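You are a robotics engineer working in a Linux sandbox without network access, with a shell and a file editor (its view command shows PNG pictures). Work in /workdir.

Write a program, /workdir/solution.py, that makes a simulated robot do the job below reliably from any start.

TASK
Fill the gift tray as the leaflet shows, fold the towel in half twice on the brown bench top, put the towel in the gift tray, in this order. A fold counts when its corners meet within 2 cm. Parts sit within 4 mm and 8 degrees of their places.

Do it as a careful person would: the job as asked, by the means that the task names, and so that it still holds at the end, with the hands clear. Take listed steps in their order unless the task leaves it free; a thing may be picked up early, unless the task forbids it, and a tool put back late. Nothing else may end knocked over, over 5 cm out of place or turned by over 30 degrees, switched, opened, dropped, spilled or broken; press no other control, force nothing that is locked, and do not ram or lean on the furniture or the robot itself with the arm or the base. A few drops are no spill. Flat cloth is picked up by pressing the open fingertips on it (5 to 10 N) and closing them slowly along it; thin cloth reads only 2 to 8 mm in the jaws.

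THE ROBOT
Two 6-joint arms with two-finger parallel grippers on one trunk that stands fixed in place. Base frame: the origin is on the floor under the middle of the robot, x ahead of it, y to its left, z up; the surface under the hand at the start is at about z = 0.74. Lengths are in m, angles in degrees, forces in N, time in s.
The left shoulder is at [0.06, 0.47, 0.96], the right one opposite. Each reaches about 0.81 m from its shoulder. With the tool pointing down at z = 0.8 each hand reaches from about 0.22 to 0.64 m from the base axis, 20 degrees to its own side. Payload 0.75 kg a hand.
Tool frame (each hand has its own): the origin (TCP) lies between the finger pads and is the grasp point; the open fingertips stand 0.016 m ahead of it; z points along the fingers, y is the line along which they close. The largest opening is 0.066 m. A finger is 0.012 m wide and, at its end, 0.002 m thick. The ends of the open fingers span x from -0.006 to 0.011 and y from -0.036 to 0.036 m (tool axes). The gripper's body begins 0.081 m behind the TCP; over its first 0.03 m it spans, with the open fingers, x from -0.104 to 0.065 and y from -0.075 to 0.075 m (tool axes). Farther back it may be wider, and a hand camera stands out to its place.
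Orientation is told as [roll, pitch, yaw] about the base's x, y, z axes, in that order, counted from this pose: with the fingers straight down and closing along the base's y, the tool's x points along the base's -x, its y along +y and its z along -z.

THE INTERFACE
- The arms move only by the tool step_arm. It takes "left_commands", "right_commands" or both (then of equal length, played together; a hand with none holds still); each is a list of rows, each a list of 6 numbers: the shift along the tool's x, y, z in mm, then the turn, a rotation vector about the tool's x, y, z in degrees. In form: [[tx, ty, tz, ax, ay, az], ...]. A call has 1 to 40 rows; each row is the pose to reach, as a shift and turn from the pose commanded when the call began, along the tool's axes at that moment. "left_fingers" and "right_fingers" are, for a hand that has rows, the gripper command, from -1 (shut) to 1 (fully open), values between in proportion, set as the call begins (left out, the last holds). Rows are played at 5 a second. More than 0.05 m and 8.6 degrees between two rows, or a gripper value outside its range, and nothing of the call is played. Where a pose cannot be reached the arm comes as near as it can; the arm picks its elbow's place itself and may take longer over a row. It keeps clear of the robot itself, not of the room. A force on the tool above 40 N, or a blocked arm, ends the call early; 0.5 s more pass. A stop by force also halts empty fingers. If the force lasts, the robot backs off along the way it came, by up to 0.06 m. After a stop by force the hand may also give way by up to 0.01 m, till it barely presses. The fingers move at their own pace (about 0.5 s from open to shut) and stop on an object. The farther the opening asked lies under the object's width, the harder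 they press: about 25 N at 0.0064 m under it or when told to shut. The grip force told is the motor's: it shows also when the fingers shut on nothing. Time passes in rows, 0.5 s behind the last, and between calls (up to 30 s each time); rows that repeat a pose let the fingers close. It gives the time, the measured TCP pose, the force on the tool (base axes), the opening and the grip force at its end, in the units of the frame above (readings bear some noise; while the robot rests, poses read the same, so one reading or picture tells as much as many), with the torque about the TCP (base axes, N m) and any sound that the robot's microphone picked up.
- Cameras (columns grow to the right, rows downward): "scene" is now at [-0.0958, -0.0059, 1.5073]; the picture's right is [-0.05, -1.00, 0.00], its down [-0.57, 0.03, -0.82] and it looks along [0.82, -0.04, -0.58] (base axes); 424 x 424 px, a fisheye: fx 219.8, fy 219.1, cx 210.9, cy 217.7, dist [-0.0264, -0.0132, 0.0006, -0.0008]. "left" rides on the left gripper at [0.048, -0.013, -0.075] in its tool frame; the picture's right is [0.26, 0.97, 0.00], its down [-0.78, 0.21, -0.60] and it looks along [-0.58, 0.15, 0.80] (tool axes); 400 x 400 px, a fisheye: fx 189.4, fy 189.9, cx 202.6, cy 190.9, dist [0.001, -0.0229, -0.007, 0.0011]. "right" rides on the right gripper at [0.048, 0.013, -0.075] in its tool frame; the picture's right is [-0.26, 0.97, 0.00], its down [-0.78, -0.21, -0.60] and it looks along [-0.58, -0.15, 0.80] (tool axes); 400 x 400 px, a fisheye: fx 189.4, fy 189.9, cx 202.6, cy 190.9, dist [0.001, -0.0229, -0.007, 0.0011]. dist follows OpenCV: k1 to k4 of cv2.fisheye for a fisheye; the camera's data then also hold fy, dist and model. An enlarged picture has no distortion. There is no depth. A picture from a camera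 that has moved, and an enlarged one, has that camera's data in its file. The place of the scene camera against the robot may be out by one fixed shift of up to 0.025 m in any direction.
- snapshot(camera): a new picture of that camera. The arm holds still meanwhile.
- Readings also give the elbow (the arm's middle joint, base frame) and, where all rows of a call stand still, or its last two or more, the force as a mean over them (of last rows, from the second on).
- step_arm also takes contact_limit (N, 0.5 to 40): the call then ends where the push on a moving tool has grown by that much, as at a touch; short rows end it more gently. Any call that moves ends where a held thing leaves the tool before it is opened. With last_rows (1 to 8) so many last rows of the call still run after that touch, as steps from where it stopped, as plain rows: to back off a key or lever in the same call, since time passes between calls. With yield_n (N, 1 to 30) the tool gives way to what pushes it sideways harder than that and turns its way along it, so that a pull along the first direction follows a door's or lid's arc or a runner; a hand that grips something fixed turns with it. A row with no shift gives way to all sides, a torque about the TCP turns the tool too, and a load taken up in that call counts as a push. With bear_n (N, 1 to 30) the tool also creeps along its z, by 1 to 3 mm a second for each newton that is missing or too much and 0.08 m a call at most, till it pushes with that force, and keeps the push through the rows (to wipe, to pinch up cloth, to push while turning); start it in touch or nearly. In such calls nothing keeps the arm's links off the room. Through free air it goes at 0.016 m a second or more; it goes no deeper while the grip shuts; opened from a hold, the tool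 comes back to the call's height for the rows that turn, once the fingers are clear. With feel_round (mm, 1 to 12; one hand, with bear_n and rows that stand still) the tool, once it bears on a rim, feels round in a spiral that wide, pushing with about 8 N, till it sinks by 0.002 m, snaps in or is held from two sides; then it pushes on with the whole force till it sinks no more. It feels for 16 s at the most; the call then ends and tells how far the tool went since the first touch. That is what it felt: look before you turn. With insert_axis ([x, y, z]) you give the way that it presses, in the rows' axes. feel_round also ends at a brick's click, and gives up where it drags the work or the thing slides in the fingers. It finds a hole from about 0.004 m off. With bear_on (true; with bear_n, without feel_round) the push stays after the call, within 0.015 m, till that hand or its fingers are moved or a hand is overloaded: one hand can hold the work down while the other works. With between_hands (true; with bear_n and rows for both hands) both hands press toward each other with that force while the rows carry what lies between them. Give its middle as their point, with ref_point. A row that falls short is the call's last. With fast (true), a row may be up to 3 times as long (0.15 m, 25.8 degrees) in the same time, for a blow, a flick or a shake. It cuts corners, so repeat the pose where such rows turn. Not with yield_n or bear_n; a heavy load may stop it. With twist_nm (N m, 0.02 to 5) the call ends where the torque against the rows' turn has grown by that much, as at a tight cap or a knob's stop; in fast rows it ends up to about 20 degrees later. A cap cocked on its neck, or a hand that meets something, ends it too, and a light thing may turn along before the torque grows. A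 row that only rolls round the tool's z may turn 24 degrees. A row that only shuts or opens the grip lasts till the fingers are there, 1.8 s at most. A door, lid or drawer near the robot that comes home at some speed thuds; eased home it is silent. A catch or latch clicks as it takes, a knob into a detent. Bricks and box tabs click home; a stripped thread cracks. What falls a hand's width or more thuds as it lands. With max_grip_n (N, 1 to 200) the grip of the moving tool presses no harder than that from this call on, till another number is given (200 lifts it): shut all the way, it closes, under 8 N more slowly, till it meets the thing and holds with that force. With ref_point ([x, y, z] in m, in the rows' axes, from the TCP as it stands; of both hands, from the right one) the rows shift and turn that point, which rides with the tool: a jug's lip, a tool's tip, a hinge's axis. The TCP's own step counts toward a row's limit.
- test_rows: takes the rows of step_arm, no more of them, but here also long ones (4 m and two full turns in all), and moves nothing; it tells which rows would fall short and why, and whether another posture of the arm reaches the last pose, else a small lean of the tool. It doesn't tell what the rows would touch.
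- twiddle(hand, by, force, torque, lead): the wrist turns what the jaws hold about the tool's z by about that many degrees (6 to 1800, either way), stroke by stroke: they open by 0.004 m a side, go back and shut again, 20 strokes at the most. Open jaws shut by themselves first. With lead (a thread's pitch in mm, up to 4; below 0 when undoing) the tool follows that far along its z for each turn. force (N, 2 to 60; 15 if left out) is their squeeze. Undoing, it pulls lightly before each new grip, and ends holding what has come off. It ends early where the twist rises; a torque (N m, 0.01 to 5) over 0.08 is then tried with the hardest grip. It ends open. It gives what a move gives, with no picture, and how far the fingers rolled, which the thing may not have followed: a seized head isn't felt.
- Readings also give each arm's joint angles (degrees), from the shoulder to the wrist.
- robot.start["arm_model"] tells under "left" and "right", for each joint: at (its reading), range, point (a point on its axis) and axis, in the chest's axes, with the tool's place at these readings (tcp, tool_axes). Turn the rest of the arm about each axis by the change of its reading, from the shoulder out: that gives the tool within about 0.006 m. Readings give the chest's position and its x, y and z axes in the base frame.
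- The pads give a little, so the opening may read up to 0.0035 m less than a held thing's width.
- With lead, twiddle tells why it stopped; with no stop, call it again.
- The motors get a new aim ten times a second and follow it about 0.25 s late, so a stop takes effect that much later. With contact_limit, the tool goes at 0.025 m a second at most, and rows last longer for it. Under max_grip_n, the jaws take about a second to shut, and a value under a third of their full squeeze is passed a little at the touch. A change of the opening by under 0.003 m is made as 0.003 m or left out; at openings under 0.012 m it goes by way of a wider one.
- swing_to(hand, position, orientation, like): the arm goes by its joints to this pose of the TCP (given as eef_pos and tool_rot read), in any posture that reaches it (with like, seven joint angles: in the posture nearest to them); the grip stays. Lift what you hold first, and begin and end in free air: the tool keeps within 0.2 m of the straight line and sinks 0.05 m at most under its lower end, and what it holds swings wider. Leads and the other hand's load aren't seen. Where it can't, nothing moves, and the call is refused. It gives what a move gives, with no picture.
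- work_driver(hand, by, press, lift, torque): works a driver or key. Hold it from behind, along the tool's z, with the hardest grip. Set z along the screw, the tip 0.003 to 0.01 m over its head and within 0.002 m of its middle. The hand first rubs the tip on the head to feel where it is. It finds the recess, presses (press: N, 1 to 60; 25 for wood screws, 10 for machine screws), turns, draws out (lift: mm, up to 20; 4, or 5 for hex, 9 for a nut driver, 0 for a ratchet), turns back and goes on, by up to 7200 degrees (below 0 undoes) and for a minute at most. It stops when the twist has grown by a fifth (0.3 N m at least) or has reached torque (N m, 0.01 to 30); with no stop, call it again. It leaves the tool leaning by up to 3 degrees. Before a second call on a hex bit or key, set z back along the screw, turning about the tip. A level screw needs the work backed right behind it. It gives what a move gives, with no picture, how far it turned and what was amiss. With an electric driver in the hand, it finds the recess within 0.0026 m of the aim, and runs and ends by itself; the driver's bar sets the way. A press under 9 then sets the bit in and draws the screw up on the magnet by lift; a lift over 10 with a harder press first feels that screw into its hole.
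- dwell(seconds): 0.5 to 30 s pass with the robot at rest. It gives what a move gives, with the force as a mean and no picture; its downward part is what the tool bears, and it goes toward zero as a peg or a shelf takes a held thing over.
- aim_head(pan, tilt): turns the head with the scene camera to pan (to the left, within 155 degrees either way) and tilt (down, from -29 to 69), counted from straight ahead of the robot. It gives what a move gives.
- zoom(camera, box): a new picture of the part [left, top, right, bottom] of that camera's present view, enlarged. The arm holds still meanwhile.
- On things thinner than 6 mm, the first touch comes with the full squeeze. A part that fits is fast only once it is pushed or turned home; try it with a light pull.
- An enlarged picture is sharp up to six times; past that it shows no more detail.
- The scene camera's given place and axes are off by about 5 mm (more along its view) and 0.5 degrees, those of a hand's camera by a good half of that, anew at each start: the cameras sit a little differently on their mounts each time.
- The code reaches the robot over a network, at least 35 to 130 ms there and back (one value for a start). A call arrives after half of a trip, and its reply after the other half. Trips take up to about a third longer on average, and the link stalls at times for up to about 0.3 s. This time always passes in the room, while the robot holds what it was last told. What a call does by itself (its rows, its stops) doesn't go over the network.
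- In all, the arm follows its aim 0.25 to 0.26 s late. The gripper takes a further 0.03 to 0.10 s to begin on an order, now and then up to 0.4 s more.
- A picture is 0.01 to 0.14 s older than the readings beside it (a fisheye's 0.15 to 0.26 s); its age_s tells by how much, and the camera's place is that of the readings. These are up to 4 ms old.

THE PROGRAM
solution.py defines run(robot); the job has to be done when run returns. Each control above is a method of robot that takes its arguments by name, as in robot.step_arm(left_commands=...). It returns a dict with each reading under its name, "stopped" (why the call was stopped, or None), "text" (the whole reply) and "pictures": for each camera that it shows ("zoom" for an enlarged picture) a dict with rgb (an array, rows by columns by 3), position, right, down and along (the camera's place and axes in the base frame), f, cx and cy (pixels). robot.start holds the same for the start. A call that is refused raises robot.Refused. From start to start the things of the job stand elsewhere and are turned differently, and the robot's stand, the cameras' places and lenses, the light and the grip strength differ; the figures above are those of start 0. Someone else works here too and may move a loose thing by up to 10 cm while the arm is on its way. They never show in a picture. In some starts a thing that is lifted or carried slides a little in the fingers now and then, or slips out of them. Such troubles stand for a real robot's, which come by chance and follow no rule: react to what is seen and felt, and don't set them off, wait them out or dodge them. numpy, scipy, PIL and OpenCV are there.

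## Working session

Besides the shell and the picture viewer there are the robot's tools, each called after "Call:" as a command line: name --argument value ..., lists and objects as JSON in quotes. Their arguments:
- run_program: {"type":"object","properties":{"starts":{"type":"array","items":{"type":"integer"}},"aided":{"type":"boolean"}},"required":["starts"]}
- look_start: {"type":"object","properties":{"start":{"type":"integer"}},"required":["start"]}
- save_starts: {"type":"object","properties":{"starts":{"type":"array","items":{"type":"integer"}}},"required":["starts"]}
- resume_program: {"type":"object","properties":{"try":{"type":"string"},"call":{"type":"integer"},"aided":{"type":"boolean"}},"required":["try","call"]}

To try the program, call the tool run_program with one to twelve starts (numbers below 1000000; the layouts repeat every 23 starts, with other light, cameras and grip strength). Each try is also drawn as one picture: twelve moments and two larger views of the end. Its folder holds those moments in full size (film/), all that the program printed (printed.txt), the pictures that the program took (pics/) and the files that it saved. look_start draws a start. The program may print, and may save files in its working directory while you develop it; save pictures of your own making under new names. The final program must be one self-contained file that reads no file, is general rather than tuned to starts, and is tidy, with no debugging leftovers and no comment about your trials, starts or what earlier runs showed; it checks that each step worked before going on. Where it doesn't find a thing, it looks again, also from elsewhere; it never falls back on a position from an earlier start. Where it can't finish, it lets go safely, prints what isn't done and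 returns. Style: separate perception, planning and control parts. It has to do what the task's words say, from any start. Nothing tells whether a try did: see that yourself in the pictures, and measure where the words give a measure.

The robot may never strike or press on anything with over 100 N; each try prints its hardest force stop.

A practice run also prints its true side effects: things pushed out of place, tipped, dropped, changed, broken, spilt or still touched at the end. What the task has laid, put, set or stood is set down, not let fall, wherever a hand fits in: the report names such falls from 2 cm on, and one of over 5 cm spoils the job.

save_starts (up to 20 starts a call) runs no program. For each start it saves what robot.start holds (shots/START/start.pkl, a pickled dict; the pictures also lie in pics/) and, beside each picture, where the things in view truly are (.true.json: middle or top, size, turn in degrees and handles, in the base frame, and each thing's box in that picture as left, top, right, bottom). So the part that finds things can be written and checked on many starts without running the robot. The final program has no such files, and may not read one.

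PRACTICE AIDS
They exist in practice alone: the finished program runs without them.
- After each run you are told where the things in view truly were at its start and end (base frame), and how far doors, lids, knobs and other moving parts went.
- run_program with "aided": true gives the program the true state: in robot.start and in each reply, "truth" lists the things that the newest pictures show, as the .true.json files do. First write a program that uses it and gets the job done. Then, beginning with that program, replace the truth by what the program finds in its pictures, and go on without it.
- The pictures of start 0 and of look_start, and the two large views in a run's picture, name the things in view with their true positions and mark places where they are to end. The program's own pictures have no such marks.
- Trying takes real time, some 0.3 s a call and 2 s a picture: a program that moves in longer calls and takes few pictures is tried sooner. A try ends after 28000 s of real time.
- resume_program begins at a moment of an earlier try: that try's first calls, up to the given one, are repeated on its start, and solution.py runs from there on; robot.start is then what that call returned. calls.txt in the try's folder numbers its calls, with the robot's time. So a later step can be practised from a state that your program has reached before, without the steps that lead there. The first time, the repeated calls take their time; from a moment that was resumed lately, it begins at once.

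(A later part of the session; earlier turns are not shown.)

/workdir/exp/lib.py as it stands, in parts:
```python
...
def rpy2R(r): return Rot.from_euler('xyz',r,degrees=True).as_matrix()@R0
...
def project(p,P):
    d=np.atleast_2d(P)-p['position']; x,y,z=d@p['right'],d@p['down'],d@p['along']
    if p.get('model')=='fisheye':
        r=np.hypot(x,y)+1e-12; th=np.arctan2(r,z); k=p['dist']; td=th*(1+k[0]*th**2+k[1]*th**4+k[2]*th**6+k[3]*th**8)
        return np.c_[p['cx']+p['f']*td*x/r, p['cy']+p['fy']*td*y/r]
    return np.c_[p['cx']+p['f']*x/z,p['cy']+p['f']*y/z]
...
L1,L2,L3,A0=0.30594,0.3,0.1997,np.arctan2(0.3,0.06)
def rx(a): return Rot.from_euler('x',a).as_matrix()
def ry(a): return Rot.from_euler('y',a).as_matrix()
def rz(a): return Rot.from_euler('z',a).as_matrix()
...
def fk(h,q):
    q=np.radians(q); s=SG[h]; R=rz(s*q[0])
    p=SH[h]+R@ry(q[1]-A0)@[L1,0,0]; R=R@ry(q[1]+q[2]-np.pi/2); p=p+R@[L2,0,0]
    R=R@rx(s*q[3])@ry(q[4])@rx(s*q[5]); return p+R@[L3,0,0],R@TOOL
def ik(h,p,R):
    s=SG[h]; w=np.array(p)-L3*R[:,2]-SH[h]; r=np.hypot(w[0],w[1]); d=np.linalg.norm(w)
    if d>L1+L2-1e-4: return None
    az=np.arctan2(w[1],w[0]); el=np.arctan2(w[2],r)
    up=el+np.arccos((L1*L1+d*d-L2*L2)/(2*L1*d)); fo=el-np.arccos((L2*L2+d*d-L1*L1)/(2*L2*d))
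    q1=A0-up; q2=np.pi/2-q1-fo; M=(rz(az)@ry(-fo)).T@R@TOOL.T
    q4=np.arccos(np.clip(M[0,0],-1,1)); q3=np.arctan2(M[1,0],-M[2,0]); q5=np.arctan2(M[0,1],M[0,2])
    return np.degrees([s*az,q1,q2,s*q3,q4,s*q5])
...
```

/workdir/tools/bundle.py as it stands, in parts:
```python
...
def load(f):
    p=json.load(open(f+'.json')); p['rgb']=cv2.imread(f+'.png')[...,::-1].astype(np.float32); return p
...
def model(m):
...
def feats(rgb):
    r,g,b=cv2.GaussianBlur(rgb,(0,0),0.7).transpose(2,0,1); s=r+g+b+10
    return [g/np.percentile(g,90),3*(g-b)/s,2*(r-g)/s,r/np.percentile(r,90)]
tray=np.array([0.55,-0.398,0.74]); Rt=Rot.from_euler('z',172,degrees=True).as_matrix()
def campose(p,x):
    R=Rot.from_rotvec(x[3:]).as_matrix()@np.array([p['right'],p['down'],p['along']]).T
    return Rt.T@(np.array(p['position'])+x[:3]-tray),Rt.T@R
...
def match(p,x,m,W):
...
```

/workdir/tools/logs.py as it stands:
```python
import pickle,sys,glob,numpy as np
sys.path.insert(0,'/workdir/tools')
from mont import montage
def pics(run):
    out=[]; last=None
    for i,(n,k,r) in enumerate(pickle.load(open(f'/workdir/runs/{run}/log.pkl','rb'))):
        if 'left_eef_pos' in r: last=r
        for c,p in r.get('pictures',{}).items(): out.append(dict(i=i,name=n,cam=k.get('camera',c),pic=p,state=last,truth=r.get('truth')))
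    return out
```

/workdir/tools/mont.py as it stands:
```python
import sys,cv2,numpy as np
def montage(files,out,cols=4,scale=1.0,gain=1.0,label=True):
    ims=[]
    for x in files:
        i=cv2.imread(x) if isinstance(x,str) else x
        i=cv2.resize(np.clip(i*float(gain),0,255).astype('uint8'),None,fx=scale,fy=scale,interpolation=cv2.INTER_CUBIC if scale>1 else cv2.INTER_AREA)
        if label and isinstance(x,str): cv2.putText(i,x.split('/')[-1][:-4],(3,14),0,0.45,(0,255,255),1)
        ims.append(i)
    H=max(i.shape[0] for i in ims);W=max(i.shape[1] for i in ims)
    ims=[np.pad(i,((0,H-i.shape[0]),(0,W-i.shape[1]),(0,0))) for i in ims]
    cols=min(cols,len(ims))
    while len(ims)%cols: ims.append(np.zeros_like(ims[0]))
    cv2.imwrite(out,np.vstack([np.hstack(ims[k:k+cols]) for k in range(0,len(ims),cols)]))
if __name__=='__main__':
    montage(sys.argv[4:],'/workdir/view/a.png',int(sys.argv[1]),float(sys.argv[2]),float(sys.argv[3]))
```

```bash
mkdir -p /workdir/src; cd /workdir; cat > src/10_geometry.py <<'E'


# ======================================================================================
# Geometry
# ======================================================================================

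UP = np.array([0.0, 0.0, 1.0])
TOOL_DOWN = np.diag([-1.0, 1.0, -1.0])


def unit(vectors):
    vectors = np.asarray(vectors, float)
    return vectors / np.maximum(np.linalg.norm(vectors, axis=-1, keepdims=True), 1e-12)


def ramp(value, low, high):
    """0 at `low`, 1 at `high`, linear between; `high` may be the smaller."""
    return np.clip((value - low) / (high - low), 0.0, 1.0)


def wrap(angle, period=2 * np.pi):
    return (angle + period / 2) % period - period / 2


def bearing(vector):
    return float(np.arctan2(vector[1], vector[0]))


def heading(angle):
    return np.array([np.cos(angle), np.sin(angle), 0.0])


def rotation(vector):
    return cv2.Rodrigues(np.asarray(vector, float))[0]


def rotation_vector(matrix):
    return Rotation.from_matrix(matrix).as_rotvec()


def about_x(angle):
    c, s = np.cos(angle), np.sin(angle)
    return np.array([[1.0, 0.0, 0.0], [0.0, c, -s], [0.0, s, c]])


def about_y(angle):
    c, s = np.cos(angle), np.sin(angle)
    return np.array([[c, 0.0, s], [0.0, 1.0, 0.0], [-s, 0.0, c]])


def about_z(angle):
    c, s = np.cos(angle), np.sin(angle)
    return np.array([[c, -s, 0.0], [s, c, 0.0], [0.0, 0.0, 1.0]])


def frame(position=(0.0, 0.0, 0.0), axes=None):
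    pose = np.eye(4)
    pose[:3, 3] = position
    if axes is not None:
        pose[:3, :3] = axes
    return pose


def inverse(pose):
    return frame(-pose[:3, :3].T @ pose[:3, 3], pose[:3, :3].T)


def apply(pose, points):
    return np.asarray(points) @ pose[:3, :3].T + pose[:3, 3]


def shifted(pose, shift):
    return frame(pose[:3, 3] + shift, pose[:3, :3])


def nudged(pose, change):
    """The pose shifted by change[:3] and turned about its origin by change[3:]."""
    return frame(pose[:3, 3] + change[:3], rotation(change[3:]) @ pose[:3, :3])


def difference(goal, pose):
    """The change that nudges `pose` into `goal`."""
    return np.r_[goal[:3, 3] - pose[:3, 3], rotation_vector(goal[:3, :3] @ pose[:3, :3].T)]


def yaw_of(pose):
    return bearing(pose[:3, 0])


def tool_axes(yaw, tilt=0.0, spin=0.0):
    """Fingers down, spun about themselves, then leaning by `tilt` toward the bearing `yaw`."""
    return about_z(yaw) @ about_y(-tilt) @ about_z(spin) @ TOOL_DOWN


def box_corners(low, high):
    return np.array(list(itertools.product(*zip(low, high))), float)


def between(start, end, count):
    """`count` points spread evenly between two points, without the ends."""
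    start, end = np.asarray(start, float), np.asarray(end, float)
    return start + ((np.arange(count) + 0.5) / count)[:, None] * (end - start)


def circle(count):
    angles = np.linspace(0.0, 2 * np.pi, count, endpoint=False)
    return np.c_[np.cos(angles), np.sin(angles), np.zeros(count)]
E
cat > src/00_head.py <<'E'
"""Fills the gift tray, folds the towel in half twice on the bench and lays it in the tray."""

import itertools
from dataclasses import dataclass

import cv2
import numpy as np
from scipy.optimize import least_squares
from scipy.spatial.transform import Rotation
E
cat > src/20_models.py <<'E'


# ======================================================================================
# Models: the robot and the things of the job
# ======================================================================================

BENCH_Z = 0.74
HANDS = ("left", "right")
SIDE = {"left": 1.0, "right": -1.0}
FULL_OPENING = 0.066


class Chain:
    """Kinematics of one arm: waist, shoulder, elbow and a spherical wrist (radians)."""

    UPPER, FORE, HAND = 0.3059, 0.3, 0.1997
    UPPER_RISE = np.arctan2(0.3, 0.06)
    MOUNT = np.array([[0.0, 0.0, 1.0], [0.0, 1.0, 0.0], [-1.0, 0.0, 0.0]])
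    LIMITS = np.radians([[-170, 170], [-100, 67], [24, 160], [-120, 120], [14, 122], [-168, 168]])

    def __init__(self, hand):
        self.sign = -SIDE[hand]
        self.shoulder = np.array([0.06, 0.47 * SIDE[hand], 0.96])

    def links(self, q):
        """Elbow, wrist and tool pose at these joint angles."""
        waist = about_z(self.sign * q[0])
        elbow = self.shoulder + self.UPPER * (waist @ about_y(q[1] - self.UPPER_RISE))[:, 0]
        axes = waist @ about_y(q[1] + q[2] - np.pi / 2)
        wrist = elbow + self.FORE * axes[:, 0]
        axes = axes @ about_x(self.sign * q[3]) @ about_y(q[4]) @ about_x(self.sign * q[5])
        return elbow, wrist, frame(wrist + self.HAND * axes[:, 0], axes @ self.MOUNT)

    def forward(self, q):
        return self.links(q)[2]

    def backward(self, pose):
        """Joint angles for a tool pose; the arm stretches toward one that is too far."""
        wrist = pose[:3, 3] - self.HAND * pose[:3, 2] - self.shoulder
        span = min(np.linalg.norm(wrist), self.UPPER + self.FORE - 1e-6)
        azimuth, rise = bearing(wrist), np.arctan2(wrist[2], np.hypot(wrist[0], wrist[1]))
        excess = self.UPPER ** 2 - self.FORE ** 2
        upper = rise + np.arccos(min(1.0, (span ** 2 + excess) / (2 * self.UPPER * span)))
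        fore = rise - np.arccos(min(1.0, (span ** 2 - excess) / (2 * self.FORE * span)))
        turn = (about_z(azimuth) @ about_y(-fore)).T @ pose[:3, :3] @ self.MOUNT.T
        return np.array([self.sign * azimuth, self.UPPER_RISE - upper,
                         np.pi / 2 - self.UPPER_RISE + upper - fore,
                         self.sign * np.arctan2(turn[1, 0], -turn[2, 0]),
                         np.arccos(np.clip(turn[0, 0], -1.0, 1.0)),
                         self.sign * np.arctan2(turn[0, 1], turn[0, 2])])

    def margin(self, pose):
        """How far the joints stay from their limits at this pose; below 0 it is out of reach."""
        q = self.backward(pose)
        return float(min((q - self.LIMITS[:, 0]).min(), (self.LIMITS[:, 1] - q).min()))


CHAINS = {hand: Chain(hand) for hand in HANDS}

# One finger as (tool x, distance outward from the jaw's face, tool z) in mm: blade and root.
FINGER = [np.array(piece) / 1000 for piece in (
    [(10, 0, 16), (-4, 0, 18), (10, 3, 16), (-4, 3, 18), (-27, 5, -55), (-27, 12, -55),
     (18, 4, -42), (18, 24, -42), (0, 26, -55)],
    [(26, 5, -44), (26, 28, -44), (26, 5, -60), (26, 30, -60), (-27, 5, -55), (-27, 30, -55),
     (-14, 3, -74), (-14, 34, -74), (14, 3, -74), (14, 34, -74)])]


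def finger_pieces(opening):
    """Convex pieces of both fingers in the tool frame."""
    return [(piece + [0.0, opening / 2, 0.0]) * [1.0, side, 1.0]
            for side in (-1.0, 1.0) for piece in FINGER]
E
cat > /tmp/p1.py <<'E'


@dataclass
class Edges:
    """Points on a model's edges, each with its direction and the side that it bounds."""
    points: np.ndarray
    along: np.ndarray
    inward: np.ndarray
    kind: np.ndarray

    def subset(self, keep):
        return Edges(self.points[keep], self.along[keep], self.inward[keep], self.kind[keep])
E
cat > tools/armerr.py <<'E'
import sys,pickle; sys.path.insert(0,'tools')
from logs import *
import bundle as B, cv2
exec(open('exp/lib.py').read())
from scipy.optimize import least_squares
np.set_printoptions(precision=2,suppress=True,linewidth=170)
m=dict(B.M0); m.update(wall=.004,zf=.004,xi=-.055,zc=.0262,zr=.0282,xc=-.088,y0=-.1217,r0=.0276,y1=-.0654,a1=.0296,b1=.0152,y2=-.0177,r2=.0186,y3=.029,a3=.0236,b3=.0126,y4=.0748,r4=.0146,y5=.1267,r5=.0226)
def proj(p,x,P):
    c,R=B.campose(p,x); q=(P-c)@R
    uv=project(dict(p,position=c,right=R[:,0],down=R[:,1],along=R[:,2]),P)
    return uv,q[:,2]/np.linalg.norm(q,axis=1)-0.52
B.proj=proj
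MD=B.model(m); B.model=lambda m:MD
out={}
for run in ['007_start1','007_start2','007_start3','007_start4']:
    P=pics(run); t=[t for t in P[0]['truth'] if t['name']=='gift tray'][0]
    B.tray=np.array(t['centre'][:2]+[0.74]); B.Rt=Rot.from_euler('z',t['yaw'],degrees=True).as_matrix()
    V=[p for p in P if p['name']=='snapshot' and p['cam']=='right'][:23]; x0=None; out[run]=[]
    for v in V:
        p=dict(v['pic']); p['rgb']=p['rgb'].astype(np.float32); p['F']=B.feats(p['rgb']); r=cv2.GaussianBlur(p['rgb'],(0,0),1)
        p['dark']=cv2.dilate(cv2.morphologyEx(((r[...,0]<50)&(r[...,0]-r[...,1]<22)).astype(np.uint8),cv2.MORPH_OPEN,np.ones((5,5))),np.ones((5,5)))
        best=None
        for a in ([(i,j,0) for i in (-.05,0,.05) for j in (-.05,0,.05)] if x0 is None else [x0[3:],x0[3:]*.5]):
            x=np.r_[0,0,0,a]
            for W in (10,7,5,3,2):
                ok,q,n=B.match(p,x,m,W); Q=MD[0][ok]
                s=least_squares(lambda y:np.r_[np.sum((proj(p,y,Q)[0]-q[ok])*n[ok],1),y[:3]/.02,y[3:]/.1],x,loss='cauchy',f_scale=W/5,x_scale=[.001]*3+[.005]*3,max_nfev=6); x=s.x
            sc=np.sum(np.abs(s.fun)<.7)
            if best is None or sc>best[0]: best=sc,x,s.jac.T@s.jac
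        x0=best[1] if x0 is None else x0
        q=ik('right',v['state']['right_eef_pos'],rpy2R(v['state']['right_tool_rot']))
        out[run].append(dict(q=q,x=best[1],n=best[0],H=best[2],pos=p['position'],state=v['state'],tray=B.tray))
        if run=='007_start2': print(q.round(0),best[0],best[1][:3]*1000,np.degrees(best[1][3:]))
pickle.dump(out,open('/tmp/armerr.pkl','wb'))
E
time python3 tools/armerr.py
```

```text
[  8.   5. 109. -17.  46.  39.] 145 [1.23 3.24 9.77] [-4.43  1.01  4.37]
[ 22.  12. 104. -23.  62.  85.] 381 [-3.55  4.88  1.43] [-3.9  -1.56  4.49]
[ 21. -10. 135. -41.  29.  63.] 300 [-3.69 -0.93 -0.69] [-2.91 -1.86  5.1 ]
[ 27. -13. 141. -24.  39.  59.] 374 [-2.44  0.43  1.68] [-3.6  -1.81  5.44]
[ -1. -11. 133.  45.  54. -94.] 325 [-4.19 -7.85 -1.95] [-2.71 -0.41  4.22]
[  -9.    3.  131.   51.   45. -106.] 398 [-3.15 -1.22 -0.07] [-3.11  0.34  5.43]
[ 23. -18. 137.  14.  39. -29.] 428 [-0.98 -4.49  2.05] [-3.72 -1.51  4.69]
[ 53. -14. 150. -68.  45. 118.] 151 [-6.12 18.56 -4.05] [-7.77 -0.29  4.89]
[ 16.  -1. 122. -38.  41.  72.] 151 [-4.34  5.4  -0.37] [-4.31 -1.63  4.8 ]
[28. 20. 82. -1. 75.  5.] 406 [-4.36  0.53  1.84] [-3.75 -2.32  3.52]
[ 24. -11. 126.  13.  59. -65.] 355 [ 3.3  -2.41  5.36] [-4.15 -1.37  4.23]
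[ 19.  -4. 117.  15.  66. -85.] 351 [ 3.61 -7.96  4.6 ] [-2.27 -1.13  3.88]
[ 32.  10. 105.   2.  59. -17.] 436 [-1.8  -2.07  2.79] [-3.25 -2.39  4.27]
[ 31.  18.  85.   1.  77. -69.] 404 [1.24 0.94 6.39] [-3.4  -2.08  3.48]
[ 19.  -1. 133.  46.  36. -87.] 162 [-4.49 -4.86 -1.62] [-2.95 -2.03  5.15]
[  4.  12. 102.  -2.  64.  33.] 225 [-3.17  2.02  1.07] [-3.97 -0.36  4.17]
[ 31. -10. 149. -57.  26.  89.] 414 [-3.94  0.37  1.65] [-2.28 -1.63  5.67]
[ 21. -11. 135.  20.  43. -52.] 357 [-0.24 -4.92  2.88] [-3.45 -1.31  4.97]
[ 22.   0. 123.  37.  40. -72.] 119 [-8.81 -7.96 -3.48] [-2.2  -2.05  4.47]
[ 11.  -6. 117. -14.  58.  50.] 228 [-3.63  2.56  1.51] [-4.45 -1.08  4.07]
[  5. -19. 132.   8.  57. -40.] 316 [ 2.18 -5.33  6.69] [-4.24 -0.08  4.27]
[ 16.  -4. 118.  -1.  61.   8.] 395 [-3.77 -2.    0.45] [-3.96 -1.64  4.34]
[17. 11. 89. -0. 82.  7.] 448 [-0.88  3.21  2.47] [-4.48 -1.19  3.32]
real	0m10.001s
user	0m9.759s
sys	0m0.207s
```

```bash
cd /workdir; cat > tools/armfit.py <<'E'
import pickle
exec(open('exp/lib.py').read())
from scipy.optimize import least_squares
np.set_printoptions(precision=2,suppress=True,linewidth=170)
out=pickle.load(open('/tmp/armerr.pkl','rb'))
CAM=np.array([.048,.013,-.075])
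for run,V in out.items():
    V=[v for v in V if v['n']>200]
    for name,use in (('offs',0),('offs+flex',1),('offs+flex+base',2)):
        def pred(y,v):
            q=v['q']; dq=y[:6].copy(); p0,R0_=fk('right',q)
            if use:
                r=np.radians(q); up=L1*np.cos(A0-r[1]); fo=L2*np.cos(np.pi/2-r[1]-r[2]); tz=R0_[:,2]
                Rf=rz(r[0])@ry(r[1]+r[2]-np.pi/2); tau=np.cross(tz,[0,0,-1])
                dq[1]+=y[15]*(up+fo*.7); dq[2]+=y[16]*fo; dq[3]+=y[17]*tau@Rf[:,0]; dq[4]+=y[18]*tau@(Rf@rx(r[3]))[:,1]
            p,R=fk('right',q+dq)
            if use>1: p=p+y[19:22]/1000
            dp=p+R@(CAM+y[6:9]/1000)-(p0+R0_@CAM); dR=R@Rot.from_rotvec(y[9:12],degrees=True).as_matrix()@R0_.T
            Z=rz(np.radians(y[14])); c=Z@(v['pos']+dp-v['tray'])+v['tray']+[y[12]/1000,y[13]/1000,0]
            return np.r_[c-v['pos'],Rot.from_matrix(Z@dR).as_rotvec()]
        def res(y): return np.concatenate([(pred(y,v)-v['x'])/np.array([.001]*3+[.004]*3) for v in V]+[y/np.array([5]*6+[4]*3+[.5]*3+[.3,.3,.3]+[5]*4+[5]*3)])
        s=least_squares(res,np.zeros(22),loss='soft_l1'); e=s.fun[:6*len(V)].reshape(-1,6)*[1,1,1,.23,.23,.23]
        print(run,name,len(V),'rms',e.std(0),'\n   q',s.x[:6],'cam',s.x[6:12],'tray',s.x[12:15],'flex',s.x[15:19],s.x[19:])
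    if 'start2' in run:
        for v,x in zip(V,e): print(v['q'].round(),v['n'],x)
E
python3 tools/armfit.py
```

```text
007_start1 offs 23 rms [0.5  0.79 0.71 0.13 0.11 0.08] 
   q [-1.31  0.52 -0.55  2.77  1.91  4.07] cam [-1.37 -0.42 -3.71  0.2  -0.02  0.03] tray [1.66 0.1  0.73] flex [0. 0. 0. 0.] [0. 0. 0.]
007_start1 offs+flex 23 rms [0.67 0.82 0.49 0.13 0.07 0.06] 
   q [-1.37  1.11 -0.43  2.81  1.97  4.18] cam [-1.21 -0.4  -3.79  0.29  0.13  0.03] tray [0.32 0.06 0.91] flex [-1.07 -1.67 -0.6  -0.44] [0. 0. 0.]
007_start1 offs+flex+base 23 rms [0.45 0.6  0.43 0.13 0.08 0.05] 
   q [-0.74  0.04  0.16  2.77  1.85  4.05] cam [-0.48 -0.79 -3.55  0.19 -0.    0.04] tray [ 0.01 -0.01  0.13] flex [-0.22 -0.14 -0.26 -0.29] [ 6.86 -2.86 -0.46]
007_start2 offs 18 rms [0.95 1.92 1.12 0.49 0.21 0.18] 
   q [ 1.79  0.24 -0.07 -4.5  -0.03 -0.42] cam [ 2.22  0.18 -4.28 -0.09 -0.26  0.  ] tray [ 0.04 -0.    0.2 ] flex [0. 0. 0. 0.] [0. 0. 0.]
007_start2 offs+flex 18 rms [0.96 1.93 1.13 0.49 0.2  0.15] 
   q [ 1.78  0.39 -0.19 -4.5  -0.04 -0.45] cam [ 2.37  0.22 -4.35 -0.09 -0.22 -0.  ] tray [ 0.01 -0.02  0.18] flex [-0.45  0.33 -0.46 -0.06] [0. 0. 0.]
007_start2 offs+flex+base 18 rms [0.95 1.93 1.13 0.48 0.2  0.15] 
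   q [ 1.97  0.41 -0.13 -4.49 -0.08 -0.41] cam [ 2.49  0.21 -3.76 -0.07 -0.25  0.  ] tray [ 0.   -0.    0.04] flex [-0.44  0.24 -0.36  0.  ] [ 0.61 -1.21  0.89]
[ 22.  12. 104. -23.  62.  85.] 381 [ 0.39  1.25  0.34 -0.2  -0.01 -0.03]
[ 21. -10. 135. -41.  29.  63.] 300 [ 0.16  3.62  2.42 -0.84  0.45 -0.02]
[ 27. -13. 141. -24.  39.  59.] 374 [-0.67 -0.8   0.29  0.2   0.05 -0.21]
[ -1. -11. 133.  45.  54. -94.] 325 [ 1.76  2.81  1.1  -0.83  0.32  0.38]
[  -9.    3.  131.   51.   45. -106.] 398 [ 0.07 -0.83 -0.42  0.14  0.02 -0.07]
[ 23. -18. 137.  14.  39. -29.] 428 [-0.64 -0.77 -0.51  0.18 -0.13 -0.13]
[28. 20. 82. -1. 75.  5.] 406 [ 0.67  0.49  0.23 -0.02  0.1  -0.15]
[ 24. -11. 126.  13.  59. -65.] 355 [-0.65 -2.58 -1.36  0.69 -0.2   0.07]
[ 19.  -4. 117.  15.  66. -85.] 351 [-0.43  4.65 -0.43 -1.34 -0.11  0.28]
[ 32.  10. 105.   2.  59. -17.] 436 [ 0.25  0.27  0.25 -0.03  0.13  0.02]
[ 31.  18.  85.   1.  77. -69.] 404 [ 0.24  0.68  0.06 -0.13 -0.01 -0.03]
[  4.  12. 102.  -2.  64.  33.] 225 [-0.18  0.41 -0.16 -0.21 -0.09  0.08]
[ 31. -10. 149. -57.  26.  89.] 414 [-0.02  2.01  0.42 -0.58  0.04  0.21]
[ 21. -11. 135.  20.  43. -52.] 357 [-0.1  -0.42 -0.62  0.14 -0.06 -0.1 ]
[ 11.  -6. 117. -14.  58.  50.] 228 [ 1.01 -1.28 -0.1   0.11  0.16  0.05]
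[  5. -19. 132.   8.  57. -40.] 316 [-2.26 -1.01 -3.06  0.31 -0.33 -0.08]
[ 16.  -4. 118.  -1.  61.   8.] 395 [ 1.67 -0.63  1.75  0.07  0.35 -0.07]
[17. 11. 89. -0. 82.  7.] 448 [-1.46 -2.7  -0.32  0.35 -0.27 -0.13]
007_start3 offs 18 rms [1.62 1.42 1.87 0.26 0.35 0.17] 
   q [-0.48 -0.   -0.18  1.06  1.25 -1.59] cam [-0.83  1.33 -0.45 -0.25 -0.3  -0.03] tray [ 0.07 -0.01  0.66] flex [0. 0. 0. 0.] [0. 0. 0.]
007_start3 offs+flex 18 rms [1.52 1.37 1.83 0.26 0.36 0.17] 
   q [-0.49 -0.41  0.69  1.02  1.36 -1.6 ] cam [-0.57  1.28  0.12 -0.28 -0.27 -0.03] tray [0.1  0.   0.62] flex [ 1.41 -3.7   0.12  0.02] [0. 0. 0.]
007_start3 offs+flex+base 18 rms [1.48 1.36 1.79 0.24 0.34 0.17] 
   q [ 0.   -1.03  0.87  1.01  1.42 -1.62] cam [-1.18  1.26 -2.41 -0.29 -0.2  -0.04] tray [ 0.01 -0.01  0.11] flex [ 1.99 -2.98 -0.03  0.01] [ 3.64 -2.87 -3.54]
007_start4 offs 20 rms [3.1  2.4  2.04 0.48 0.74 0.29] 
   q [-0.53  1.22 -1.04  1.32  0.58  2.24] cam [-0.15  1.96 -6.75 -0.03 -0.04 -0.  ] tray [ 0.21  0.05 -0.06] flex [0. 0. 0. 0.] [0. 0. 0.]
007_start4 offs+flex 20 rms [3.16 2.36 2.05 0.49 0.73 0.28] 
   q [-0.55  1.23 -0.61  1.28  0.61  2.27] cam [ 0.03  2.14 -6.54 -0.05  0.03 -0.  ] tray [ 0.15  0.04 -0.03] flex [ 0.03 -1.92 -0.27 -0.22] [0. 0. 0.]
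007_start4 offs+flex+base 20 rms [3.23 2.09 2.03 0.47 0.75 0.29] 
   q [-0.56  0.55 -0.11  1.3   0.42  2.25] cam [ 0.53  2.21 -5.91 -0.04 -0.15 -0.  ] tray [ 0.01  0.   -0.01] flex [ 0.65 -0.83  0.13  0.1 ] [3.65 1.3  1.13]
```

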